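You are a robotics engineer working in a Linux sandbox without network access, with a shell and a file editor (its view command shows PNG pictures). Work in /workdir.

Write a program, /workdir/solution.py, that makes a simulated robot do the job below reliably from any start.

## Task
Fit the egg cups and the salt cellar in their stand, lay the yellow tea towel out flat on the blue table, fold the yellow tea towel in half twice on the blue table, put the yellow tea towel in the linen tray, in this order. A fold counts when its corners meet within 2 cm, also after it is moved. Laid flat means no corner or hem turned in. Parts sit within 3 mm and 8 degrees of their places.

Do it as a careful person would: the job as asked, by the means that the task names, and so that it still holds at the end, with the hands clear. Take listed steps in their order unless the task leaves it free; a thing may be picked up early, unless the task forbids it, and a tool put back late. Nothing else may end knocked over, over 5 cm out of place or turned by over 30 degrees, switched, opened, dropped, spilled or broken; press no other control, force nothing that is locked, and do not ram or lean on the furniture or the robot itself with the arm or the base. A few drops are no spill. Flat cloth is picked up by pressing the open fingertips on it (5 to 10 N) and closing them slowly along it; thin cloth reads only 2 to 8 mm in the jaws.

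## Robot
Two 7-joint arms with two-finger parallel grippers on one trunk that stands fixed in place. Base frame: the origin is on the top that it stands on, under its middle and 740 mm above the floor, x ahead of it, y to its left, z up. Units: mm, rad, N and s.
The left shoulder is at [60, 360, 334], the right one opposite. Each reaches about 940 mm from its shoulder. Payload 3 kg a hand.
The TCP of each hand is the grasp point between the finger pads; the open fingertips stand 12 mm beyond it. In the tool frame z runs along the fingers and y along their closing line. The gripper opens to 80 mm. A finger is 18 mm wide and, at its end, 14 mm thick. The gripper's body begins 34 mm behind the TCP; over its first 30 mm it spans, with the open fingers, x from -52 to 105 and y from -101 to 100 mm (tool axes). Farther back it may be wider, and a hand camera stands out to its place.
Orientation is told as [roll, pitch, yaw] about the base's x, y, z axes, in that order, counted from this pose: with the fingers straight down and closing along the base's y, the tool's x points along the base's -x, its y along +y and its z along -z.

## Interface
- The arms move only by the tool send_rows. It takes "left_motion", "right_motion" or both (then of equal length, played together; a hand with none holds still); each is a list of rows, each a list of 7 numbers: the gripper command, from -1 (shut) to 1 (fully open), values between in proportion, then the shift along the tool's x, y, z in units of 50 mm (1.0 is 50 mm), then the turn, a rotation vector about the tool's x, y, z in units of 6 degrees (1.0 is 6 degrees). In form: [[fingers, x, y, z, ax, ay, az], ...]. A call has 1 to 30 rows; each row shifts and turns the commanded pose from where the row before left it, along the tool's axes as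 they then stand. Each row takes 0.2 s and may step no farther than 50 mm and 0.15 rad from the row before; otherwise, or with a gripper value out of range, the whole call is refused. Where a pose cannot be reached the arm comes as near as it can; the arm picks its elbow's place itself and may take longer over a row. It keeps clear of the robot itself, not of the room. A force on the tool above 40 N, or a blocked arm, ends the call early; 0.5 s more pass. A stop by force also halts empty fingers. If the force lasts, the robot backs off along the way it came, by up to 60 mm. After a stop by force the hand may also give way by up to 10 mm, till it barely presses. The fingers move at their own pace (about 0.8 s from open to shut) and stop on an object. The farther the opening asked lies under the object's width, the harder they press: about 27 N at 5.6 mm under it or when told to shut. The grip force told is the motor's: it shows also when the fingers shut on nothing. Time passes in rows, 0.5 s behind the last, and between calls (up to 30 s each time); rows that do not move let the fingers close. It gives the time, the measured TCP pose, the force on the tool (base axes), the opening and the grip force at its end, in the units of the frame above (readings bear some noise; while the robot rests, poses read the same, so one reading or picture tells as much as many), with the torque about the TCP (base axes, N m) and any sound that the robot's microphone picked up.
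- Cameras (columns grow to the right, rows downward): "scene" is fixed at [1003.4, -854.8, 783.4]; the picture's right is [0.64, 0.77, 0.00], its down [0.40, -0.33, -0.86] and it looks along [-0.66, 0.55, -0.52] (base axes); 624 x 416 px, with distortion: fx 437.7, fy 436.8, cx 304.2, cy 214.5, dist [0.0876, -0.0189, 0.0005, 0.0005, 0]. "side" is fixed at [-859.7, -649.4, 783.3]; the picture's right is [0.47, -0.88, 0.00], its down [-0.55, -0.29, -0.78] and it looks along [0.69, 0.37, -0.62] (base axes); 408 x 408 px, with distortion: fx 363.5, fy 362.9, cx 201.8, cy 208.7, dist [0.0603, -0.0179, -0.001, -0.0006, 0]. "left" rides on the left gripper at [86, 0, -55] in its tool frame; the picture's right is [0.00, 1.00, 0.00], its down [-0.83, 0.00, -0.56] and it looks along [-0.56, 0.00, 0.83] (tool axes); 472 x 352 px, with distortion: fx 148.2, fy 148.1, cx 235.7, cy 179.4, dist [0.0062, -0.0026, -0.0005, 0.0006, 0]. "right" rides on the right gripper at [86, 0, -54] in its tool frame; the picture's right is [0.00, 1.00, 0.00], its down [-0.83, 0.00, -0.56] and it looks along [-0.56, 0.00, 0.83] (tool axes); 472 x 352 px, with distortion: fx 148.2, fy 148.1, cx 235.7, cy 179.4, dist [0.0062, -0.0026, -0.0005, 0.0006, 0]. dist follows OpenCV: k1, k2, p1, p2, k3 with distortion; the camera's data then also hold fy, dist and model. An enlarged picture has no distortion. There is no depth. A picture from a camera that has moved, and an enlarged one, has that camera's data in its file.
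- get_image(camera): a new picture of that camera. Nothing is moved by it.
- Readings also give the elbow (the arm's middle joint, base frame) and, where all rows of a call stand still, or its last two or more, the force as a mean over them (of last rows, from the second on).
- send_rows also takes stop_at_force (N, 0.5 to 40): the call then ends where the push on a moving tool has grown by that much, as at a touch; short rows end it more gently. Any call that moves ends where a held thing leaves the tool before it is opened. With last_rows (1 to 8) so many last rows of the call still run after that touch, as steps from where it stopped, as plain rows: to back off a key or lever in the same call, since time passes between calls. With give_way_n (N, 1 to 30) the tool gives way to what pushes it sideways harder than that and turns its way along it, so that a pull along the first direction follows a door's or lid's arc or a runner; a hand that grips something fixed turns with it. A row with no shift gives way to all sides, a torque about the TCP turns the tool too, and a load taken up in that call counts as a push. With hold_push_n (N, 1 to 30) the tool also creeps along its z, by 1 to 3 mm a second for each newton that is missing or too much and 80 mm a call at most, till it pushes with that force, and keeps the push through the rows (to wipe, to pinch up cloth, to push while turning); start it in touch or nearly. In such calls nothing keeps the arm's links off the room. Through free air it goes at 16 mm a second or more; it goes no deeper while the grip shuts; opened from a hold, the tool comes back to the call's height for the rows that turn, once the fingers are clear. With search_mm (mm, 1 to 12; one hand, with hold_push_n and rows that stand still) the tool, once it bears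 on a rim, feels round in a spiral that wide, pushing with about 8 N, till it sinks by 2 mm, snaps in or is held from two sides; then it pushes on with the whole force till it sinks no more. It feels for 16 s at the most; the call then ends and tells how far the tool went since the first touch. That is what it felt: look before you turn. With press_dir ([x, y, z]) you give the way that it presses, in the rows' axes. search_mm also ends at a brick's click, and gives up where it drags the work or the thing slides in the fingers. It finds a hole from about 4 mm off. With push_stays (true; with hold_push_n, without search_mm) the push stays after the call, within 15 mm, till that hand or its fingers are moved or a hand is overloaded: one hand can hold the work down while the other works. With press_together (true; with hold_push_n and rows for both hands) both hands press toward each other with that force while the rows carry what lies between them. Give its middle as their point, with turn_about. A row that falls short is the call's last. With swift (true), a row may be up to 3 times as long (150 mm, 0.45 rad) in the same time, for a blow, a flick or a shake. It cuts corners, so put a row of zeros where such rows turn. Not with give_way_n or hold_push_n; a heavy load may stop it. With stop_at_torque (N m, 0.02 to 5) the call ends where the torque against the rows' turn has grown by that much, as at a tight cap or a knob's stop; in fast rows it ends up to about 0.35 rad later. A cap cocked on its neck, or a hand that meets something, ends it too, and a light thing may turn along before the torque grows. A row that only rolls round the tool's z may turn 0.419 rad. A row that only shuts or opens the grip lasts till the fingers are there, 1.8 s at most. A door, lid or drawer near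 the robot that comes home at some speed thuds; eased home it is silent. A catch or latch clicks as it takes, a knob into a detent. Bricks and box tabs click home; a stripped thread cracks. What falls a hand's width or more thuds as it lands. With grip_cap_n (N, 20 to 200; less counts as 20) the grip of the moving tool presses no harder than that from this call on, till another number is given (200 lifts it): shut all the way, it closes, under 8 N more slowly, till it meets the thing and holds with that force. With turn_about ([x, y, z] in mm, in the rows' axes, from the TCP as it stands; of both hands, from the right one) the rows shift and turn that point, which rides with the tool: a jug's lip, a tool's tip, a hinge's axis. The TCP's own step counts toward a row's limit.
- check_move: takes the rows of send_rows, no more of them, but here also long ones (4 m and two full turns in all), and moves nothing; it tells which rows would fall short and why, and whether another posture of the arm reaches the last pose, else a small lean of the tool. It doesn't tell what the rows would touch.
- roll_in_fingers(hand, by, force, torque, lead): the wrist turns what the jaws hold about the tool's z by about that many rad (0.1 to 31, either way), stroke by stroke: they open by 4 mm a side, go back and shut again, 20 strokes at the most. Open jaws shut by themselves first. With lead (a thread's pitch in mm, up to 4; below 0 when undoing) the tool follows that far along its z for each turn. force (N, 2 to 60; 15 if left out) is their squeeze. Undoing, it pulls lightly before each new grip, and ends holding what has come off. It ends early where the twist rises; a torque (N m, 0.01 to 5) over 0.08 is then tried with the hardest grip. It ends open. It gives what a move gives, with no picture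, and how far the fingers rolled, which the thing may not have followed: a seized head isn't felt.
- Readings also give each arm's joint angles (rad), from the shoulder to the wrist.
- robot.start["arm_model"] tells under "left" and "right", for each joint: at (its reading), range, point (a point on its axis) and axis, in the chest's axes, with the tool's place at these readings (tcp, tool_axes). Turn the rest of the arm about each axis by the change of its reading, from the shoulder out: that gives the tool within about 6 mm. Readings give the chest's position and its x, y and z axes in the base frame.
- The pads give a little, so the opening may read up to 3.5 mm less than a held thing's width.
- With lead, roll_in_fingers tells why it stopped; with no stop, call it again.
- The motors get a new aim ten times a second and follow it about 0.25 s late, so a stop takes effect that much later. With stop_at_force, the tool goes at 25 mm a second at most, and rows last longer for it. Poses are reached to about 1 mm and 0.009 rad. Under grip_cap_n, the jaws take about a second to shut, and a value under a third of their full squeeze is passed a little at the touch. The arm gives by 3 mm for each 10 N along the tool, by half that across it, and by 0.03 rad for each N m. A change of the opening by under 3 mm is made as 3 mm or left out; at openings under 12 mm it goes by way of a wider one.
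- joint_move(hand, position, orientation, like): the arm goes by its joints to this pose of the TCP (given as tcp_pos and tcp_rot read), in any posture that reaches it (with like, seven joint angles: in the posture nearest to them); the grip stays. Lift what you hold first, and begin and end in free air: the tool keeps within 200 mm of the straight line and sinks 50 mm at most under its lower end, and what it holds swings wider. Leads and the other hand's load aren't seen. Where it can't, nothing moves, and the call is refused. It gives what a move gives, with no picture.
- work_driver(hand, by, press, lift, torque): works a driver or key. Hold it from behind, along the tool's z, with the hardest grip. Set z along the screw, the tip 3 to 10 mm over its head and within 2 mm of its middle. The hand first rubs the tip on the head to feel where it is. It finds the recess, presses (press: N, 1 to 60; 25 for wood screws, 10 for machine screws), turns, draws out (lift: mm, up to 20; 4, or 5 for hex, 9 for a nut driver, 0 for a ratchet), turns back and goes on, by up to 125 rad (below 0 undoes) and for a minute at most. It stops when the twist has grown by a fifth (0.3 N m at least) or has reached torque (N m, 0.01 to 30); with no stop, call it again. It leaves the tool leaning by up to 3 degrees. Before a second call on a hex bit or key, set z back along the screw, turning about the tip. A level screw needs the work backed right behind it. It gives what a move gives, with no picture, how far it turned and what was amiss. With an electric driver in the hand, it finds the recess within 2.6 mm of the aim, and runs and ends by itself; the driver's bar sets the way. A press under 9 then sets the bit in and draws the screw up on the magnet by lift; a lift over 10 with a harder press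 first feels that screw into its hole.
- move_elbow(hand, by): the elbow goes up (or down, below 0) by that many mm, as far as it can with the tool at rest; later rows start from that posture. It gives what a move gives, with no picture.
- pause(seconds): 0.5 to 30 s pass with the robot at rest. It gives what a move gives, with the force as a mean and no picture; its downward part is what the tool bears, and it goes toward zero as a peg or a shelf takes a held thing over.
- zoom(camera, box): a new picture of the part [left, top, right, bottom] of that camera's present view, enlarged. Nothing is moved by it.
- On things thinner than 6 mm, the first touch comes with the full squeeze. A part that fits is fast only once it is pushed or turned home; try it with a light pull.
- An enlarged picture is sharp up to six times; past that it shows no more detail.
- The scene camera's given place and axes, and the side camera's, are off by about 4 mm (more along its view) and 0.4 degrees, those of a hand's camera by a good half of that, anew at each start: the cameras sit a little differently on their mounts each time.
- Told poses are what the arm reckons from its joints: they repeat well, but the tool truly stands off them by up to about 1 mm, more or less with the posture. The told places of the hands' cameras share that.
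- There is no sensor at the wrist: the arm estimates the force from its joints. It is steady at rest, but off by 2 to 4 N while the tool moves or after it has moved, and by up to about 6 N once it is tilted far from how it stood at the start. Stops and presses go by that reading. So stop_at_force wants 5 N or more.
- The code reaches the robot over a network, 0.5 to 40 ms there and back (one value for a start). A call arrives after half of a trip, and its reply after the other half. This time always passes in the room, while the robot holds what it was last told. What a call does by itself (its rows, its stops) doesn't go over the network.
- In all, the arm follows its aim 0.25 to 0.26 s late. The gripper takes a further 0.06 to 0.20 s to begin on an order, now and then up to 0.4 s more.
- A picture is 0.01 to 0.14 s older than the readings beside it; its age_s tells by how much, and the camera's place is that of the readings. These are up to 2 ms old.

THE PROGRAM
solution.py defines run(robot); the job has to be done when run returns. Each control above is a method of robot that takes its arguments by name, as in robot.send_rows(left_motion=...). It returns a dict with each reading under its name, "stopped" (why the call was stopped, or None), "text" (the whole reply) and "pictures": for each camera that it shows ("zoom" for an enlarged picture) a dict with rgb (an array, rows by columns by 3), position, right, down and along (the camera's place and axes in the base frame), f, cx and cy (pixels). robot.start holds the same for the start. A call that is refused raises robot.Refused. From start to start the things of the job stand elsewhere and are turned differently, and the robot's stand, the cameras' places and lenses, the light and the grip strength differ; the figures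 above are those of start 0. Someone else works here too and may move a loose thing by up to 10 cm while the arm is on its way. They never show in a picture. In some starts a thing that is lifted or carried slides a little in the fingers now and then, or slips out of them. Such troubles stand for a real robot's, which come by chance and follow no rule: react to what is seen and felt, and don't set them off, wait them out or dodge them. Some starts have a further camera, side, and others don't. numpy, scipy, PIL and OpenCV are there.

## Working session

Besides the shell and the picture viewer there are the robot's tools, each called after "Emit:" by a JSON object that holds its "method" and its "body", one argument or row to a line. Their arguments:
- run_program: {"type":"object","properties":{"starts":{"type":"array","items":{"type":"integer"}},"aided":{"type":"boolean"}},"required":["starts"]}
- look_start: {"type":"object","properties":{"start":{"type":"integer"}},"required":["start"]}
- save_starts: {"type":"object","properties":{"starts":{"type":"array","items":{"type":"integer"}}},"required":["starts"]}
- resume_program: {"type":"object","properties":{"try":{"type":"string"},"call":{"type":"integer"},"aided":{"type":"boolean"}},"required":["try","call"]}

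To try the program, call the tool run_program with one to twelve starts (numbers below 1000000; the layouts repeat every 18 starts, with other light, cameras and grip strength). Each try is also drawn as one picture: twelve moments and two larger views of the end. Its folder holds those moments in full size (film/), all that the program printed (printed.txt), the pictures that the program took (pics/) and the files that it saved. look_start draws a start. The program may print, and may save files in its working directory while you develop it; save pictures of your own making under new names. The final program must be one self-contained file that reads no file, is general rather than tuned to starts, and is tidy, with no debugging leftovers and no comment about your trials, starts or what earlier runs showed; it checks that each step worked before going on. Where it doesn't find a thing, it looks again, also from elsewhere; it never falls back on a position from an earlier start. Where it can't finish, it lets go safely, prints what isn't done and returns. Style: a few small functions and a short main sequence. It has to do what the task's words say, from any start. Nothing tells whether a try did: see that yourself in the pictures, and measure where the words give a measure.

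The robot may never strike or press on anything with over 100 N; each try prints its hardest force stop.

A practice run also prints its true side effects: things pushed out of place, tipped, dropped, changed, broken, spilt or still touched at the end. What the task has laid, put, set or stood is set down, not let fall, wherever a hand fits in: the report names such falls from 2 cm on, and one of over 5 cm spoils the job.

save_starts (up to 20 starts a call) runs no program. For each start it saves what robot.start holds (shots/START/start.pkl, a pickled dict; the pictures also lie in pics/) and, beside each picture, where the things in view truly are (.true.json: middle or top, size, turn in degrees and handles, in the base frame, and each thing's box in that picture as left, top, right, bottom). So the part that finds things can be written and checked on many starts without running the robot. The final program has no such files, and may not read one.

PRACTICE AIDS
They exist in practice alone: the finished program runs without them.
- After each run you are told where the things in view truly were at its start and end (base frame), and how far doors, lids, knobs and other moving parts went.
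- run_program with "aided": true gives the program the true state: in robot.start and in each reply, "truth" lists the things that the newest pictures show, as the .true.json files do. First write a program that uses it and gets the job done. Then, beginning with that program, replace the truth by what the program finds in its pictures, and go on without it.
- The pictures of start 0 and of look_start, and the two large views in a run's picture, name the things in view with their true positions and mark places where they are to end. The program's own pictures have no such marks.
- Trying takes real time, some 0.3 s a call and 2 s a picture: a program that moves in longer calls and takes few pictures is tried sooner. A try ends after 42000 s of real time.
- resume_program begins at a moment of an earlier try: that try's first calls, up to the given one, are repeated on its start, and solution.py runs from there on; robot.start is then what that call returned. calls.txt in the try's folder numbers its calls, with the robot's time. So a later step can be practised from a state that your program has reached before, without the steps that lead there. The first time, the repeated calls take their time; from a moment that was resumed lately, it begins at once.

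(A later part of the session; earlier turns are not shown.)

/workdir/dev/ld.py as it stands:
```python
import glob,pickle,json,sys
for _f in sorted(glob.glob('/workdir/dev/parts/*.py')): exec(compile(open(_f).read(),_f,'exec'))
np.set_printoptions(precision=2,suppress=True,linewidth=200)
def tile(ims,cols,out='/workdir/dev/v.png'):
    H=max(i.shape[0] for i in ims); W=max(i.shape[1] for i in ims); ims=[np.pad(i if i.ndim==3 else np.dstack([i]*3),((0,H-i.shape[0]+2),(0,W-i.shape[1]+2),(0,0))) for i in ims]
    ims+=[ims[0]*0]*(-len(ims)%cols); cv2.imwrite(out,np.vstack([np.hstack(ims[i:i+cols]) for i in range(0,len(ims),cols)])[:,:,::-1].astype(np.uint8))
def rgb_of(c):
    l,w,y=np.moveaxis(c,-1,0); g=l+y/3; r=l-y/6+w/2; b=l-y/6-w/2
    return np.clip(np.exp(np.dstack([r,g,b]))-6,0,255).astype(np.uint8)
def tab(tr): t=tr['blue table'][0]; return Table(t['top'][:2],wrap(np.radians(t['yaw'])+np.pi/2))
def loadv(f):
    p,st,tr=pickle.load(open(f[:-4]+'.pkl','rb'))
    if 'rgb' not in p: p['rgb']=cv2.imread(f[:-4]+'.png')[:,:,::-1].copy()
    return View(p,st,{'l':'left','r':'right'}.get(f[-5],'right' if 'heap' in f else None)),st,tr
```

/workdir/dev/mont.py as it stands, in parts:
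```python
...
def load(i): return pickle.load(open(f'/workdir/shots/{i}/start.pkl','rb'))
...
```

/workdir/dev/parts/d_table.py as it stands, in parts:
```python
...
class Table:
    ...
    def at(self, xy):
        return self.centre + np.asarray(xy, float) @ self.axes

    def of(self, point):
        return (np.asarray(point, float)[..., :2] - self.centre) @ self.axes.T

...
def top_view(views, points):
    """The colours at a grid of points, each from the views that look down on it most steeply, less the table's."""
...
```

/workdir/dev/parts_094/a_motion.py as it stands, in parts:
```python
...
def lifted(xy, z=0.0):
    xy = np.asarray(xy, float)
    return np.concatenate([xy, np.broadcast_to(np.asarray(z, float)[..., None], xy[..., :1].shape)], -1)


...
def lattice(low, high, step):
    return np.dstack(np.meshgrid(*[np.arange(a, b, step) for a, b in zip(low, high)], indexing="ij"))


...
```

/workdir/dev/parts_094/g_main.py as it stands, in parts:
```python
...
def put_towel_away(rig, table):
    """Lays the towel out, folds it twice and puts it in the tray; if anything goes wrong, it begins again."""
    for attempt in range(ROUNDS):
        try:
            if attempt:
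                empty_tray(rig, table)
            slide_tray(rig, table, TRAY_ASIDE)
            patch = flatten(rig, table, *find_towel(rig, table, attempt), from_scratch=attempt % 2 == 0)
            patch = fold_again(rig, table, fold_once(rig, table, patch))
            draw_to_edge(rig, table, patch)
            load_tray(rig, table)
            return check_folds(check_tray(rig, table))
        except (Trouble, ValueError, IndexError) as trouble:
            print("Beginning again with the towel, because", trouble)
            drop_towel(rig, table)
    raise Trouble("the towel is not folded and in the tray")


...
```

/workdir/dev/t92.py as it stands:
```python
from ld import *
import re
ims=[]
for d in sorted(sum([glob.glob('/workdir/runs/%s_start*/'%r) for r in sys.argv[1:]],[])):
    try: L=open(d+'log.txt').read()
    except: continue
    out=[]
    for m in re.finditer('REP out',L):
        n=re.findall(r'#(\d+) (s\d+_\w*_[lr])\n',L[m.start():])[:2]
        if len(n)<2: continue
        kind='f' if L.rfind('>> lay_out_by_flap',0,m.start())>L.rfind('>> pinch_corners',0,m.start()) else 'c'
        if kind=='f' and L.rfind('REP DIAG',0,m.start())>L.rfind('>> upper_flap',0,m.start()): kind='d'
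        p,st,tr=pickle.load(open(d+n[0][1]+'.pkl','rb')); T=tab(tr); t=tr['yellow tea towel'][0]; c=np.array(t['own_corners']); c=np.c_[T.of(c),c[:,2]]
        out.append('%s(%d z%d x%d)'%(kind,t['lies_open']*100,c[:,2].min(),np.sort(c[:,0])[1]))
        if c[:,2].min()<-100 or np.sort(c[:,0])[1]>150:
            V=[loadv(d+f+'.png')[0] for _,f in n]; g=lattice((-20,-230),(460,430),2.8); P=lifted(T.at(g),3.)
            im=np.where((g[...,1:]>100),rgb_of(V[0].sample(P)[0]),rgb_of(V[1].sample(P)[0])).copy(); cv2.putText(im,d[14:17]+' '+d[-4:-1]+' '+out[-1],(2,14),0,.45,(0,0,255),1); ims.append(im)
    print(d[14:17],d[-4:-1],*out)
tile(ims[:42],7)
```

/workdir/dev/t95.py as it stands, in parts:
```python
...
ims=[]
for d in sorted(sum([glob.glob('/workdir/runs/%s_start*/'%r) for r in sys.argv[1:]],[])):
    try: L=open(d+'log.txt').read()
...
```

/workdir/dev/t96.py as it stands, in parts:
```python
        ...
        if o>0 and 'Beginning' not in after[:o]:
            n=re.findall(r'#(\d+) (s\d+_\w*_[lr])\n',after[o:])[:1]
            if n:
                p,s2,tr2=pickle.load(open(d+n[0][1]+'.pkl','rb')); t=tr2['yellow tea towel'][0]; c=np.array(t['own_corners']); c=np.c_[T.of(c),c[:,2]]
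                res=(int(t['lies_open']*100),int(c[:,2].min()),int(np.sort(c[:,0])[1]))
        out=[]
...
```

Emit:
{"method": "run_program", "body": {
  "starts": [248,262,255,271,254,258,260,263,267,234,257,261],
  "aided": true
}}

```text
start 248: the program ran to its end; ended at 798 s after 478 calls; force stops 0; side effects: none; picture: runs/095_start248/film.png
truly, at the start (base frame, mm): egg cup stand middle [163.0, -253.0, 8.0], turned -126.0 degrees; banded egg cup middle [288.0, -32.0, 26.0], turned -55.0 degrees; banded egg cup middle [89.0, -93.0, 26.0], turned -158.0 degrees; banded egg cup middle [394.0, -46.0, 26.0], turned 6.0 degrees; banded egg cup middle [182.0, -29.0, 26.0], turned 96.0 degrees; blue salt cellar middle [267.0, -172.0, 35.0], turned -117.0 degrees; yellow tea towel middle [-315.0, -339.0, 22.0], its own corners [[-151.0, -333.0, 1.0], [-260.0, -350.0, 1.0], [-354.0, -285.0, 61.0], [-396.0, -459.0, 1.0]], 27% lying open; blue table top [290.0, 205.0, 0.0], turned -135.0 degrees; linen tray inside top [599.0, 414.0, 5.0], turned -135.0 degrees
truly, at the end (base frame, mm): egg cup stand middle [187.0, -219.0, 8.0], turned -118.0 degrees; banded egg cup middle [171.0, -164.0, 34.0], turned -83.0 degrees; banded egg cup middle [132.0, -234.0, 34.0], turned -82.0 degrees; banded egg cup middle [241.0, -201.0, 34.0], turned -39.0 degrees; banded egg cup middle [203.0, -273.0, 34.0], turned 170.0 degrees; blue salt cellar middle [187.0, -218.0, 43.0], turned -13.0 degrees; yellow tea towel middle [600.0, 430.0, 9.0], its own corners [[456.0, 471.0, 12.0], [457.0, 466.0, 6.0], [455.0, 465.0, 8.0], [455.0, 466.0, 9.0]], 26% lying open; blue table top [290.0, 205.0, 0.0], turned -135.0 degrees; linen tray inside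 top [604.0, 428.0, 5.0], turned -135.0 degrees; linen tray middle [604.0, 428.0, 15.0], turned 45.0 degrees

start 262: the program ran to its end; ended at 962 s after 555 calls; force stops 0; side effects: none; picture: runs/095_start262/film.png
truly, at the start (base frame, mm): egg cup stand middle [160.0, -250.0, 8.0], turned 47.0 degrees; banded egg cup middle [-108.0, -133.0, 26.0], turned 114.0 degrees; banded egg cup middle [86.0, -160.0, 26.0], turned 95.0 degrees; banded egg cup middle [428.0, -80.0, 26.0], turned 52.0 degrees; banded egg cup middle [191.0, -75.0, 26.0], turned -9.0 degrees; blue salt cellar middle [294.0, -83.0, 35.0], turned 135.0 degrees; yellow tea towel middle [-357.0, -312.0, 21.0], its own corners [[-200.0, -310.0, 1.0], [-322.0, -307.0, 1.0], [-404.0, -232.0, 22.0], [-388.0, -346.0, 19.0]], 23% lying open; blue table top [290.0, 205.0, 0.0], turned -135.0 degrees; linen tray inside top [653.0, 393.0, 5.0], turned -137.0 degrees
truly, at the end (base frame, mm): egg cup stand middle [201.0, -231.0, 8.0], turned 61.0 degrees; banded egg cup middle [148.0, -246.0, 34.0], turned 50.0 degrees; banded egg cup middle [186.0, -177.0, 34.0], turned 37.0 degrees; banded egg cup middle [218.0, -286.0, 34.0], turned -23.0 degrees; blue salt cellar middle [202.0, -232.0, 43.0], turned -149.0 degrees; yellow tea towel middle [654.0, 404.0, 8.0], its own corners [[518.0, 450.0, 16.0], [513.0, 449.0, 8.0], [508.0, 446.0, 11.0], [510.0, 440.0, 14.0]], 26% lying open; blue table top [290.0, 205.0, 0.0], turned -135.0 degrees; linen tray inside top [648.0, 406.0, 5.0], turned -137.0 degrees; linen tray middle [648.0, 406.0, 15.0], turned 43.0 degrees

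start 255: the program ran to its end; ended at 1502 s after 815 calls; force stops 1, the hardest at 53 N; side effects: drying towel is still touched; picture: runs/095_start255/film.png
truly, at the start (base frame, mm): egg cup stand middle [196.0, -264.0, 8.0], turned -122.0 degrees; banded egg cup middle [80.0, -86.0, 26.0], turned -86.0 degrees; banded egg cup middle [395.0, -122.0, 26.0], turned -156.0 degrees; banded egg cup middle [12.0, -182.0, 26.0], turned -101.0 degrees; banded egg cup middle [59.0, 126.0, 26.0], turned -52.0 degrees; blue salt cellar middle [435.0, -20.0, 35.0], turned 14.0 degrees; yellow tea towel middle [-367.0, -291.0, 21.0], its own corners [[-206.0, -278.0, 1.0], [-303.0, -321.0, 1.0], [-397.0, -253.0, 31.0], [-420.0, -398.0, 1.0]], 22% lying open; blue table top [290.0, 205.0, 0.0], turned -135.0 degrees; linen tray inside top [590.0, 429.0, 5.0], turned -141.0 degrees
truly, at the end (base frame, mm): egg cup stand middle [227.0, -236.0, 8.0], turned -121.0 degrees; banded egg cup middle [281.0, -222.0, 34.0], turned -168.0 degrees; banded egg cup middle [172.0, -251.0, 34.0], turned -111.0 degrees; banded egg cup middle [240.0, -292.0, 34.0], turned -71.0 degrees; banded egg cup middle [213.0, -181.0, 34.0], turned 8.0 degrees; blue salt cellar middle [226.0, -236.0, 43.0], turned 29.0 degrees; yellow tea towel middle [490.0, 118.0, 249.0], its own corners [[307.0, -80.0, 97.0], [356.0, 7.0, 349.0], [676.0, 319.0, 377.0], [652.0, 289.0, 62.0]], 10% lying open; blue table top [290.0, 205.0, 0.0], turned -135.0 degrees; linen tray inside top [774.0, 443.0, 5.0], turned -135.0 degrees; linen tray middle [774.0, 443.0, 15.0], turned 45.0 degrees

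start 271: the program ran to its end; ended at 949 s after 531 calls; force stops 0; side effects: none; picture: runs/095_start271/film.png
truly, at the start (base frame, mm): egg cup stand middle [152.0, -247.0, 8.0], turned 134.0 degrees; banded egg cup middle [134.0, -64.0, 26.0], turned 173.0 degrees; banded egg cup middle [257.0, -70.0, 26.0], turned 146.0 degrees; banded egg cup middle [-112.0, -57.0, 26.0], turned 88.0 degrees; banded egg cup middle [199.0, -130.0, 26.0], turned -33.0 degrees; blue salt cellar middle [321.0, -13.0, 35.0], turned 46.0 degrees; yellow tea towel middle [-373.0, -388.0, 23.0], its own corners [[-220.0, -369.0, 1.0], [-332.0, -409.0, 1.0], [-423.0, -331.0, 35.0], [-418.0, -529.0, 1.0]], 22% lying open; blue table top [290.0, 205.0, 0.0], turned -135.0 degrees; linen tray inside top [610.0, 409.0, 5.0], turned -145.0 degrees
truly, at the end (base frame, mm): egg cup stand middle [192.0, -229.0, 8.0], turned 139.0 degrees; banded egg cup middle [195.0, -285.0, 34.0], turned -127.0 degrees; banded egg cup middle [136.0, -232.0, 34.0], turned 176.0 degrees; banded egg cup middle [188.0, -172.0, 34.0], turned -61.0 degrees; banded egg cup middle [249.0, -225.0, 34.0], turned 26.0 degrees; blue salt cellar middle [192.0, -228.0, 43.0], turned 165.0 degrees; yellow tea towel middle [635.0, 408.0, 8.0], its own corners [[499.0, 471.0, 6.0], [508.0, 471.0, 11.0], [494.0, 463.0, 8.0], [498.0, 467.0, 7.0]], 26% lying open; blue table top [290.0, 205.0, 0.0], turned -135.0 degrees; linen tray inside top [624.0, 416.0, 5.0], turned -146.0 degrees; linen tray middle [624.0, 416.0, 15.0], turned 34.0 degrees

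start 254: the program ran to its end; ended at 639 s after 408 calls; force stops 1, the hardest at 51 N; side effects: none; picture: runs/095_start254/film.png
truly, at the start (base frame, mm): egg cup stand middle [474.0, -502.0, 8.0], turned 95.0 degrees; banded egg cup middle [326.0, -532.0, 26.0], turned 41.0 degrees; banded egg cup middle [531.0, -319.0, 26.0], turned 13.0 degrees; banded egg cup middle [199.0, -373.0, 26.0], turned -37.0 degrees; banded egg cup middle [390.0, -382.0, 26.0], turned -21.0 degrees; blue salt cellar middle [168.0, -447.0, 35.0], turned 1.0 degrees; yellow tea towel middle [144.0, -906.0, 22.0], its own corners [[250.0, -788.0, 1.0], [199.0, -888.0, 1.0], [-10.0, -908.0, 1.0], [239.0, -1020.0, 1.0]], 25% lying open; blue table top [210.0, -100.0, 0.0], turned -90.0 degrees; linen tray inside top [361.0, 365.0, 5.0], turned -89.0 degrees; plastic plant pot middle [-85.0, -910.0, 60.0], turned -90.0 degrees; succulent middle [-85.0, -570.0, 53.0], turned 160.0 degrees
truly, at the end (base frame, mm): egg cup stand middle [474.0, -502.0, 8.0], turned 94.0 degrees; banded egg cup middle [438.0, -545.0, 34.0], turned 41.0 degrees; banded egg cup middle [512.0, -459.0, 34.0], turned -18.0 degrees; banded egg cup middle [517.0, -538.0, 34.0], turned -113.0 degrees; banded egg cup middle [433.0, -465.0, 34.0], turned -20.0 degrees; blue salt cellar middle [475.0, -501.0, 43.0], turned 46.0 degrees; yellow tea towel middle [344.0, 386.0, 8.0], its own corners [[226.0, 303.0, 13.0], [216.0, 312.0, 6.0], [214.0, 303.0, 7.0], [221.0, 301.0, 10.0]], 26% lying open; blue table top [210.0, -100.0, 0.0], turned -90.0 degrees; linen tray inside top [342.0, 371.0, 5.0], turned -89.0 degrees; linen tray middle [342.0, 371.0, 15.0], turned 91.0 degrees

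start 258: the program ran to its end; ended at 900 s after 541 calls; force stops 1, the hardest at 53 N; side effects: none; picture: runs/095_start258/film.png
truly, at the start (base frame, mm): egg cup stand middle [473.0, -443.0, 8.0], turned -95.0 degrees; banded egg cup middle [390.0, -297.0, 26.0], turned 51.0 degrees; banded egg cup middle [322.0, -505.0, 26.0], turned -175.0 degrees; banded egg cup middle [446.0, -578.0, 26.0], turned 89.0 degrees; banded egg cup middle [167.0, -597.0, 26.0], turned -41.0 degrees; blue salt cellar middle [492.0, -142.0, 35.0], turned -86.0 degrees; yellow tea towel middle [169.0, -1029.0, 22.0], its own corners [[261.0, -906.0, 1.0], [230.0, -1006.0, 1.0], [123.0, -1018.0, 36.0], [277.0, -1143.0, 8.0]], 22% lying open; blue table top [210.0, -100.0, 0.0], turned -90.0 degrees; linen tray inside top [351.0, 340.0, 5.0], turned -83.0 degrees
truly, at the end (base frame, mm): egg cup stand middle [473.0, -443.0, 8.0], turned -95.0 degrees; banded egg cup middle [517.0, -407.0, 34.0], turned -128.0 degrees; banded egg cup middle [429.0, -479.0, 34.0], turned 28.0 degrees; banded egg cup middle [437.0, -400.0, 34.0], turned 103.0 degrees; banded egg cup middle [509.0, -487.0, 34.0], turned -146.0 degrees; blue salt cellar middle [474.0, -443.0, 43.0], turned -101.0 degrees; yellow tea towel middle [354.0, 354.0, 8.0], its own corners [[232.0, 264.0, 6.0], [238.0, 272.0, 12.0], [240.0, 258.0, 12.0], [236.0, 262.0, 11.0]], 26% lying open; blue table top [210.0, -100.0, 0.0], turned -90.0 degrees; linen tray inside top [350.0, 348.0, 5.0], turned -83.0 degrees; linen tray middle [350.0, 348.0, 15.0], turned 97.0 degrees

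start 260: the program ran to its end; ended at 823 s after 503 calls; force stops 0; side effects: none; picture: runs/095_start260/film.png
truly, at the start (base frame, mm): egg cup stand middle [482.0, -436.0, 8.0], turned 75.0 degrees; banded egg cup middle [526.0, -179.0, 26.0], turned 100.0 degrees; banded egg cup middle [346.0, -361.0, 26.0], turned -164.0 degrees; banded egg cup middle [333.0, -668.0, 26.0], turned 168.0 degrees; banded egg cup middle [363.0, -568.0, 26.0], turned 129.0 degrees; blue salt cellar middle [338.0, -466.0, 35.0], turned -83.0 degrees; yellow tea towel middle [156.0, -1018.0, 21.0], its own corners [[251.0, -902.0, 1.0], [241.0, -955.0, 18.0], [71.0, -1005.0, 70.0], [206.0, -1077.0, 4.0]], 23% lying open; blue table top [210.0, -100.0, 0.0], turned -90.0 degrees; linen tray inside top [315.0, 203.0, 5.0], turned -98.0 degrees
truly, at the end (base frame, mm): egg cup stand middle [482.0, -436.0, 8.0], turned 75.0 degrees; banded egg cup middle [510.0, -486.0, 34.0], turned 70.0 degrees; banded egg cup middle [434.0, -464.0, 34.0], turned 46.0 degrees; banded egg cup middle [531.0, -407.0, 34.0], turned 168.0 degrees; banded egg cup middle [455.0, -388.0, 34.0], turned -156.0 degrees; blue salt cellar middle [483.0, -436.0, 43.0], turned 52.0 degrees; yellow tea towel middle [309.0, 213.0, 8.0], its own corners [[182.0, 150.0, 11.0], [173.0, 149.0, 6.0], [174.0, 145.0, 8.0], [180.0, 144.0, 9.0]], 26% lying open; blue table top [210.0, -100.0, 0.0], turned -90.0 degrees; linen tray inside top [315.0, 211.0, 5.0], turned -98.0 degrees; linen tray middle [315.0, 211.0, 15.0], turned 82.0 degrees

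start 263: the program ran to its end; ended at 1301 s after 810 calls; force stops 29, the hardest at 65 N; side effects: drying towel is still touched; picture: runs/095_start263/film.png
truly, at the start (base frame, mm): egg cup stand middle [462.0, -538.0, 8.0], turned -145.0 degrees; banded egg cup middle [256.0, -485.0, 26.0], turned -128.0 degrees; banded egg cup middle [444.0, -392.0, 26.0], turned 14.0 degrees; banded egg cup middle [203.0, -582.0, 26.0], turned -81.0 degrees; banded egg cup middle [348.0, -382.0, 26.0], turned -123.0 degrees; blue salt cellar middle [420.0, -237.0, 35.0], turned -22.0 degrees; yellow tea towel middle [122.0, -973.0, 22.0], its own corners [[242.0, -857.0, 1.0], [174.0, -943.0, 1.0], [38.0, -947.0, 32.0], [136.0, -1111.0, 3.0]], 25% lying open; blue table top [210.0, -100.0, 0.0], turned -90.0 degrees; linen tray inside top [342.0, 300.0, 5.0], turned -84.0 degrees; plastic plant pot middle [-85.0, -910.0, 60.0], turned -90.0 degrees; succulent middle [-85.0, -570.0, 53.0], turned 160.0 degrees
truly, at the end (base frame, mm): egg cup stand middle [462.0, -538.0, 8.0], turned -145.0 degrees; banded egg cup middle [453.0, -593.0, 34.0], turned 156.0 degrees; banded egg cup middle [406.0, -528.0, 34.0], turned 15.0 degrees; banded egg cup middle [519.0, -548.0, 34.0], turned -158.0 degrees; banded egg cup middle [472.0, -482.0, 34.0], turned 103.0 degrees; blue salt cellar middle [462.0, -537.0, 43.0], turned -96.0 degrees; yellow tea towel middle [330.0, 250.0, 134.0], its own corners [[375.0, 271.0, 9.0], [338.0, 259.0, 334.0], [329.0, 270.0, 329.0], [364.0, 214.0, 1.0]], 14% lying open; blue table top [210.0, -100.0, 0.0], turned -90.0 degrees; linen tray inside top [384.0, 422.0, 5.0], turned -90.0 degrees; linen tray middle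 [384.0, 422.0, 15.0], turned 90.0 degrees

start 267: the program ran to its end; ended at 576 s after 348 calls; force stops 0; side effects: drying towel on the floor; picture: runs/095_start267/film.png
truly, at the start (base frame, mm): egg cup stand middle [229.0, -333.0, 8.0], turned -137.0 degrees; banded egg cup middle [286.0, -151.0, 26.0], turned -118.0 degrees; banded egg cup middle [176.0, -215.0, 26.0], turned -69.0 degrees; banded egg cup middle [39.0, -206.0, 26.0], turned -26.0 degrees; banded egg cup middle [118.0, -86.0, 26.0], turned 120.0 degrees; blue salt cellar middle [236.0, -97.0, 35.0], turned -122.0 degrees; yellow tea towel middle [-356.0, -396.0, 19.0], its own corners [[-192.0, -381.0, 1.0], [-316.0, -413.0, 1.0], [-401.0, -326.0, 28.0], [-402.0, -518.0, 1.0]], 25% lying open; blue table top [290.0, 134.0, 0.0], turned -135.0 degrees; linen tray inside top [634.0, 391.0, 5.0], turned -118.0 degrees
truly, at the end (base frame, mm): egg cup stand middle [328.0, -279.0, 8.0], turned -138.0 degrees; banded egg cup middle [272.0, -277.0, 34.0], turned -118.0 degrees; banded egg cup middle [324.0, -335.0, 34.0], turned -69.0 degrees; banded egg cup middle [384.0, -283.0, 34.0], turned -102.0 degrees; banded egg cup middle [331.0, -222.0, 34.0], turned -121.0 degrees; blue salt cellar middle [328.0, -280.0, 43.0], turned -2.0 degrees; yellow tea towel middle [720.0, -16.0, -719.0], its own corners [[630.0, -46.0, -739.0], [869.0, 38.0, -736.0], [797.0, -94.0, -735.0], [671.0, 91.0, -718.0]], 18% lying open; blue table top [290.0, 134.0, 0.0], turned -135.0 degrees; linen tray inside top [644.0, 394.0, 5.0], turned -118.0 degrees; linen tray middle [644.0, 394.0, 15.0], turned 62.0 degrees

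start 234: the program ran to its end; ended at 848 s after 503 calls; force stops 0; side effects: none; picture: runs/095_start234/film.png
truly, at the start (base frame, mm): egg cup stand middle [225.0, -326.0, 8.0], turned -30.0 degrees; banded egg cup middle [159.0, -10.0, 26.0], turned -59.0 degrees; banded egg cup middle [192.0, -157.0, 26.0], turned -21.0 degrees; banded egg cup middle [43.0, -106.0, 26.0], turned 57.0 degrees; banded egg cup middle [66.0, -198.0, 26.0], turned 20.0 degrees; blue salt cellar middle [386.0, -87.0, 35.0], turned 143.0 degrees; yellow tea towel middle [-385.0, -485.0, 20.0], its own corners [[-231.0, -452.0, 1.0], [-343.0, -502.0, 1.0], [-403.0, -473.0, 42.0], [-399.0, -640.0, 1.0]], 25% lying open; blue table top [290.0, 134.0, 0.0], turned -135.0 degrees; linen tray inside top [587.0, 361.0, 5.0], turned -141.0 degrees
truly, at the end (base frame, mm): egg cup stand middle [260.0, -326.0, 8.0], turned -29.0 degrees; banded egg cup middle [314.0, -311.0, 34.0], turned 1.0 degrees; banded egg cup middle [205.0, -342.0, 34.0], turned 54.0 degrees; banded egg cup middle [275.0, -381.0, 34.0], turned 118.0 degrees; banded egg cup middle [244.0, -273.0, 34.0], turned 6.0 degrees; blue salt cellar middle [260.0, -326.0, 43.0], turned 98.0 degrees; yellow tea towel middle [584.0, 365.0, 8.0], its own corners [[446.0, 409.0, 19.0], [445.0, 416.0, 6.0], [437.0, 411.0, 9.0], [441.0, 406.0, 13.0]], 26% lying open; blue table top [290.0, 134.0, 0.0], turned -135.0 degrees; linen tray inside top [587.0, 359.0, 5.0], turned -141.0 degrees; linen tray middle [587.0, 359.0, 15.0], turned 39.0 degrees

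start 257: the program ran to its end; ended at 895 s after 515 calls; force stops 1, the hardest at 46 N; side effects: none; picture: runs/095_start257/film.png
truly, at the start (base frame, mm): egg cup stand middle [236.0, -296.0, 8.0], turned -54.0 degrees; banded egg cup middle [-79.0, -190.0, 26.0], turned 78.0 degrees; banded egg cup middle [120.0, -208.0, 26.0], turned -65.0 degrees; banded egg cup middle [291.0, -156.0, 26.0], turned 69.0 degrees; banded egg cup middle [9.0, -153.0, 26.0], turned 153.0 degrees; blue salt cellar middle [151.0, 100.0, 35.0], turned -172.0 degrees; yellow tea towel middle [-337.0, -369.0, 19.0], its own corners [[-174.0, -391.0, 1.0], [-298.0, -404.0, 1.0], [-361.0, -320.0, 13.0], [-448.0, -516.0, 1.0]], 27% lying open; blue table top [290.0, 134.0, 0.0], turned -135.0 degrees; linen tray inside top [637.0, 301.0, 5.0], turned -150.0 degrees
truly, at the end (base frame, mm): egg cup stand middle [252.0, -286.0, 8.0], turned -54.0 degrees; banded egg cup middle [308.0, -295.0, 34.0], turned -55.0 degrees; banded egg cup middle [195.0, -277.0, 34.0], turned 129.0 degrees; banded egg cup middle [261.0, -231.0, 34.0], turned 152.0 degrees; blue salt cellar middle [251.0, -286.0, 43.0], turned 128.0 degrees; yellow tea towel middle [627.0, 314.0, 8.0], its own corners [[499.0, 381.0, 15.0], [496.0, 385.0, 6.0], [489.0, 382.0, 8.0], [492.0, 374.0, 10.0]], 27% lying open; blue table top [290.0, 134.0, 0.0], turned -135.0 degrees; linen tray inside top [631.0, 311.0, 5.0], turned -150.0 degrees; linen tray middle [631.0, 311.0, 15.0], turned 30.0 degrees

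start 261: the program ran to its end; ended at 907 s after 519 calls; force stops 1, the hardest at 40 N; side effects: none; picture: runs/095_start261/film.png
truly, at the start (base frame, mm): egg cup stand middle [226.0, -262.0, 8.0], turned 65.0 degrees; banded egg cup middle [-103.0, -71.0, 26.0], turned -86.0 degrees; banded egg cup middle [-5.0, -174.0, 26.0], turned -15.0 degrees; banded egg cup middle [138.0, -152.0, 26.0], turned 92.0 degrees; banded egg cup middle [101.0, 13.0, 26.0], turned 77.0 degrees; blue salt cellar middle [296.0, -56.0, 35.0], turned -157.0 degrees; yellow tea towel middle [-413.0, -345.0, 20.0], its own corners [[-268.0, -322.0, 1.0], [-377.0, -367.0, 2.0], [-463.0, -297.0, 53.0], [-428.0, -497.0, 1.0]], 23% lying open; blue table top [290.0, 205.0, 0.0], turned -135.0 degrees; linen tray inside top [723.0, 412.0, 5.0], turned -130.0 degrees
truly, at the end (base frame, mm): egg cup stand middle [242.0, -250.0, 8.0], turned 63.0 degrees; banded egg cup middle [297.0, -234.0, 34.0], turned -27.0 degrees; banded egg cup middle [260.0, -304.0, 34.0], turned -59.0 degrees; banded egg cup middle [189.0, -267.0, 34.0], turned 167.0 degrees; banded egg cup middle [226.0, -197.0, 34.0], turned 18.0 degrees; blue salt cellar middle [242.0, -251.0, 43.0], turned -141.0 degrees; yellow tea towel middle [725.0, 429.0, 9.0], its own corners [[583.0, 443.0, 19.0], [583.0, 464.0, 6.0], [577.0, 459.0, 8.0], [582.0, 441.0, 7.0]], 26% lying open; blue table top [290.0, 205.0, 0.0], turned -135.0 degrees; linen tray inside top [727.0, 420.0, 5.0], turned -130.0 degrees; linen tray middle [727.0, 420.0, 15.0], turned 50.0 degrees
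```

```bash
cd /workdir/runs; for d in 095_*; do echo "== $d"; grep -E '^(F2|DR|LD|FOLD1|intray|CHECK|P#|CAP|EXC|PARTS|no move|flap|WRONG|trail|noside|DIAG)' $d/rep.txt | cut -c1-95 | sed 's/Beginning again with the towel, because//' | tr '\n' ';'; echo; done; cd ../dev; python3 t92.py 095
```

```text
== 095_start234
flap r;trail 30676;trail 21804;DIAG r;trail 27368;FOLD1 [10,12];F2 G15 x[0,-1,11,1] y[0,11,1,8] z[1,5,7,14];DR G15 x[0,-2,11,6] y[0,11,2,4] z[1,4,4,13] [[136,168],[161,-6]];LD G15 x[0,10,10,5] y[0,0,6,6] z[6,9,13,19];intray [185,256,179,259] m3 curl[1,2,3,1] [-138,-83] [124,106];CHECK G15 x[0,10,10,5] y[0,0,6,6] z[6,9,13,19];intray [182,257,178,259] m1 curl[3,3,3,1] [-134,-92] [128,96];CHECK G15 x[0,-2,4,6] y[0,-9,-10,-4] z[6,9,13,19];
== 095_start248
noside ['scene', 'right', 'left'];flap r;trail 22820;trail 36192;FOLD1 [5,12];F2 G17 x[0,9,0,6] y[0,-8,4,-9] z[2,3,5,13];DR G19 x[0,9,0,13] y[0,-4,4,-8] z[1,2,3,9] [[125,158],[158,-17]];LD G7 x[0,3,2,1] y[0,-1,-2,-4] z[6,8,9,12];intray [183,263,181,263] m4 curl[3,2,2,3] [-144,-86] [124,98];CHECK G7 x[0,3,2,1] y[0,-1,-2,-4] z[6,8,9,12];intray [182,262,189,263] m8 curl[5,4,15,7] [-140,-110] [145,94];CHECK G8 x[0,-1,-1,-4] y[0,-2,-1,3] z[6,8,9,12];
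== 095_start254
WRONG;flap l;trail 24632;FOLD1 [9,10];F2 G13 x[0,1,5,-6] y[0,10,3,9] z[1,2,4,8];DR G10 x[0,1,5,1] y[0,10,4,6] z[1,1,3,8] [[130,165],[160,-8]];LD G14 x[0,10,12,10] y[0,-4,4,8] z[6,7,9,12];intray [181,253,177,257] m2 curl[5,3,3,2] [-132,-70] [128,116];CHECK G14 x[0,10,12,10] y[0,-4,4,8] z[6,7,9,12];intray [178,256,176,259] m2 curl[6,4,4,2] [-125,-80] [140,104];CHECK G15 x[0,-2,5,10] y[0,-9,-11,-9] z[6,7,10,13];
== 095_start255
noside ['scene', 'right', 'left'];P#44 Looking again, because the part is not in the fingers;P#113 Looking again, because an egg cup is no longer where it was;flap r;trail 25440;FOLD1 [2,5];F2 G11 x[0,2,6,6] y[0,-1,-4,-6] z[2,3,4,9];DR G13 x[0,2,5,11] y[0,-1,-2,-6] z[2,3,5,6] [[124,165],[158,-17]];LD G24 x[0,0,2,7] y[0,1,18,23] z[7,8,9,9];intray [178,259,186,265] m6 curl[3,9,15,3] [-146,-101] [127,90];CHECK G24 x[0,0,2,7] y[0,1,18,23] z[7,8,9,9];P#564  the folds have not held;intray [178,259,186,265] m6 curl[3,9,15,3] [-144,-101] [127,88];flap l;trail 15380;CAP;CAP;EXC #800 KeyError('cap') ['run', 'g', 'slide_tray', 'rest', 'g', 'travel', '<genexpr>', 'step_t;
== 095_start257
P#113 Looking again, because an egg cup is no longer where it was;flap l;trail 26340;FOLD1 [7,9];F2 G9 x[0,1,5,-3] y[0,6,4,3] z[1,3,3,8];DR G12 x[0,0,6,6] y[0,7,4,-1] z[0,1,1,7] [[141,195],[162,22]];LD G12 x[0,6,9,-1] y[0,-1,7,5] z[6,8,10,14];intray [183,257,180,260] m2 curl[2,2,3,1] [-140,-88] [126,102];CHECK G12 x[0,6,9,-1] y[0,-1,7,5] z[6,8,10,14];intray [182,257,179,259] m2 curl[3,2,3,1] [-130,-96] [134,91];CHECK G12 x[0,-3,5,5] y[0,-7,-11,-1] z[6,8,10,15];
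== 095_start258
P#29 Looking again, because the part is not in the fingers;WRONG;flap l;trail 17868;P#243  the towel does not lie flat;intray [37,278,8,280] m87 curl[6,6,5,8] [-83,-178] [205,-136];flap r;trail 26148;FOLD1 [7,15];F2 G15 x[0,1,6,6] y[0,-8,-12,2] z[1,4,7,7];DR G14 x[0,3,8,7] y[0,-7,3,-11] z[-1,2,4,5] [[143,185],[164,15]];LD G14 x[0,1,-7,7] y[0,3,6,7] z[6,10,12,12];intray [183,258,180,260] m2 curl[2,5,3,3] [-132,-82] [130,104];CHECK G14 x[0,1,-7,7] y[0,3,6,7] z[6,10,12,12];intray [183,259,180,260] m2 curl[4,5,1,2] [-131,-94] [138,102];CHECK G14 x[0,4,6,8] y[0,-2,8,-6] z[6,11,12,12];
== 095_start260
WRONG;flap r;trail 12880;P#221  the towel does not lie flat;flap r;trail 23968;FOLD1 [3,3];F2 G12 x[0,0,5,-6] y[0,-3,-8,-7] z[1,3,3,7];DR G13 x[0,0,5,4] y[0,-3,-7,-11] z[1,3,4,6] [[128,190],[161,16]];LD G10 x[0,4,4,0] y[0,1,8,9] z[6,8,9,11];intray [181,255,176,256] m1 curl[1,4,2,3] [-138,-83] [124,104];CHECK G10 x[0,4,4,0] y[0,1,8,9] z[6,8,9,11];intray [180,256,177,257] m1 curl[4,1,3,3] [-130,-90] [132,92];CHECK G10 x[0,1,7,9] y[0,-4,-5,1] z[6,8,9,11];
== 095_start261
flap l;trail 27832;FOLD1 [5,12];F2 G21 x[0,-3,1,-6] y[0,14,6,15] z[1,2,3,15];DR G18 x[0,1,-1,1] y[0,6,13,12] z[1,2,2,14] [[137,182],[160,-1]];LD G26 x[0,18,7,17] y[0,14,-1,14] z[6,7,8,19];intray [183,256,182,260] m2 curl[4,3,2,10] [-143,-80] [121,112];CHECK G26 x[0,18,7,17] y[0,14,-1,14] z[6,7,8,19];intray [182,258,177,261] m2 curl[8,1,4,9] [-137,-90] [136,102];CHECK G25 x[0,16,-1,15] y[0,-17,-8,-15] z[6,7,8,19];
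== 095_start262
noside ['scene', 'right', 'left'];flap r;trail 59204;trail 28940;DIAG r;trail 33044;FOLD1 [6,7];F2 G9 x[0,6,2,5] y[0,-1,5,-1] z[3,5,6,10];DR G13 x[0,6,1,11] y[0,1,5,-4] z[3,5,6,8] [[135,168],[162,-4]];LD G12 x[0,6,8,-4] y[0,-2,4,2] z[7,10,14,16];intray [184,256,178,256] m3 curl[3,3,2,2] [-137,-88] [132,104];CHECK G12 x[0,6,8,-4] y[0,-2,4,2] z[7,10,14,16];intray [183,256,179,257] m2 curl[7,3,1,1] [-120,-94] [145,100];CHECK G13 x[0,-1,4,3] y[0,-6,-8,4] z[8,11,14,16];
== 095_start263
WRONG;flap l;trail 19004;trail 28908;FOLD1 [6,10];F2 G13 x[0,10,0,0] y[0,-2,6,2] z[1,2,3,8];DR G13 x[0,11,0,8] y[0,-1,6,-1] z[1,1,3,8] [[136,175],[163,-2]];P#497  a hand cannot get to its place;intray [5,132,21,124] m110 curl[3,13,20,5] [-149,-178] [-6,-143];flap r;trail 20140;FOLD1 [3,7];F2 G358 x[0,-2,-44,-43] y[0,-2,353,349] z[-5,-3,1,7];P#744  a hand cannot get to its place;CAP;CAP;EXC #800 KeyError('cap') ['run', 'g', 'slide_tray', 'rest', 'move', 'dc', 'capped'];
== 095_start267
P#17 Looking again, because the stand is no longer where it was;WRONG;flap l;trail 15480;P#276  the towel is not to be seen;P#293  the towel is not to be seen;P#310  the towel is not to be seen;P#327  the towel is not to be seen;P#343 The job is not done: the towel is not folded and in the tray;
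== 095_start271
noside ['scene', 'right', 'left'];P#155 Looking again, because the arm cannot bring the salt cellar to its place;flap r;trail 63880;FOLD1 [9,16];F2 G15 x[0,3,3,-3] y[0,-3,-8,-13] z[1,2,2,9];DR G15 x[0,4,4,3] y[0,1,-6,-10] z[-4,-4,-4,7] [[143,181],[163,6]];LD G17 x[0,2,8,-8] y[0,4,4,6] z[6,7,8,11];intray [186,254,181,257] m3 curl[3,10,2,3] [-120,-82] [140,108];CHECK G17 x[0,2,8,-8] y[0,4,4,6] z[6,7,8,11];intray [187,258,176,258] m4 curl[4,12,1,4] [-119,-90] [148,100];CHECK G16 x[0,2,2,6] y[0,-4,-9,6] z[6,7,8,11];
095 234 f(81 z-48 x155) c(74 z-69 x132) d(86 z-64 x95)
095 248 f(81 z-82 x150) c(89 z-45 x85)
095 254 f(79 z-75 x125)
095 255 f(85 z-67 x103) f(70 z-133 x232)
095 257 f(80 z-98 x133)
095 258 f(46 z-85 x294) f(85 z-67 x118)
095 260 f(41 z-59 x259) f(88 z-46 x97)
095 261 f(84 z-69 x102)
095 262 f(82 z-61 x100) c(81 z-60 x90) d(90 z-49 x84)
095 263 f(84 z-71 x103) c(87 z-53 x86) f(88 z-58 x96)
095 267 f(18 z-739 x367)
095 271 f(87 z-66 x103)
```

```bash
cd /workdir/dev; cat > t106.py <<'E'
from ld import *
import re
ims=[]
for d in sorted(sum([glob.glob('/workdir/runs/%s_start*/'%r) for r in sys.argv[1:]],[])):
    L=open(d+'log.txt').read()
    for m in re.finditer(r'#\d+ (s\d+_trailing_area_l)\n#\d+ (s\d+_trailing_area_r)\nREP trail (\S+)',L):
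        V=[loadv(d+f+'.png') for f in m.groups()[:2]]; tr=V[0][2]; T=tab(tr)
        n=re.findall(r'#(\d+) (s\d+_\w*_[lr])\n',L[m.end():])[:1]; res=''
        if n:
            p,s2,tr2=pickle.load(open(d+n[0][1]+'.pkl','rb')); t=tr2['yellow tea towel'][0]; res='%d'%(t['lies_open']*100)
        g=lattice((-100,-230),(375,430),2.5); P=lifted(T.at(g),3.)
        col,seen=top_view([v[0] for v in V],P)
        im=np.clip(np.dstack([col[...,1]*110+40]*3),0,255).astype(np.uint8); im[~seen]=(0,0,120); im=im.copy()
        for x in T.of(np.array(tr['yellow tea towel'][0]['own_corners'])): cv2.circle(im,(int((x[1]+230)/2.5),int((x[0]+100)/2.5)),3,(255,0,0),1)
        for x in (80,140): im[int((x+100)/2.5),::4]=(0,255,255)
        cv2.putText(im,d[-4:-1]+' '+m.group(3)+' '+res,(2,14),0,.45,(0,255,0),1); ims.append(im)
tile(ims[:25],5)
E
python3 t106.py 095
```

```text
(no output)
```

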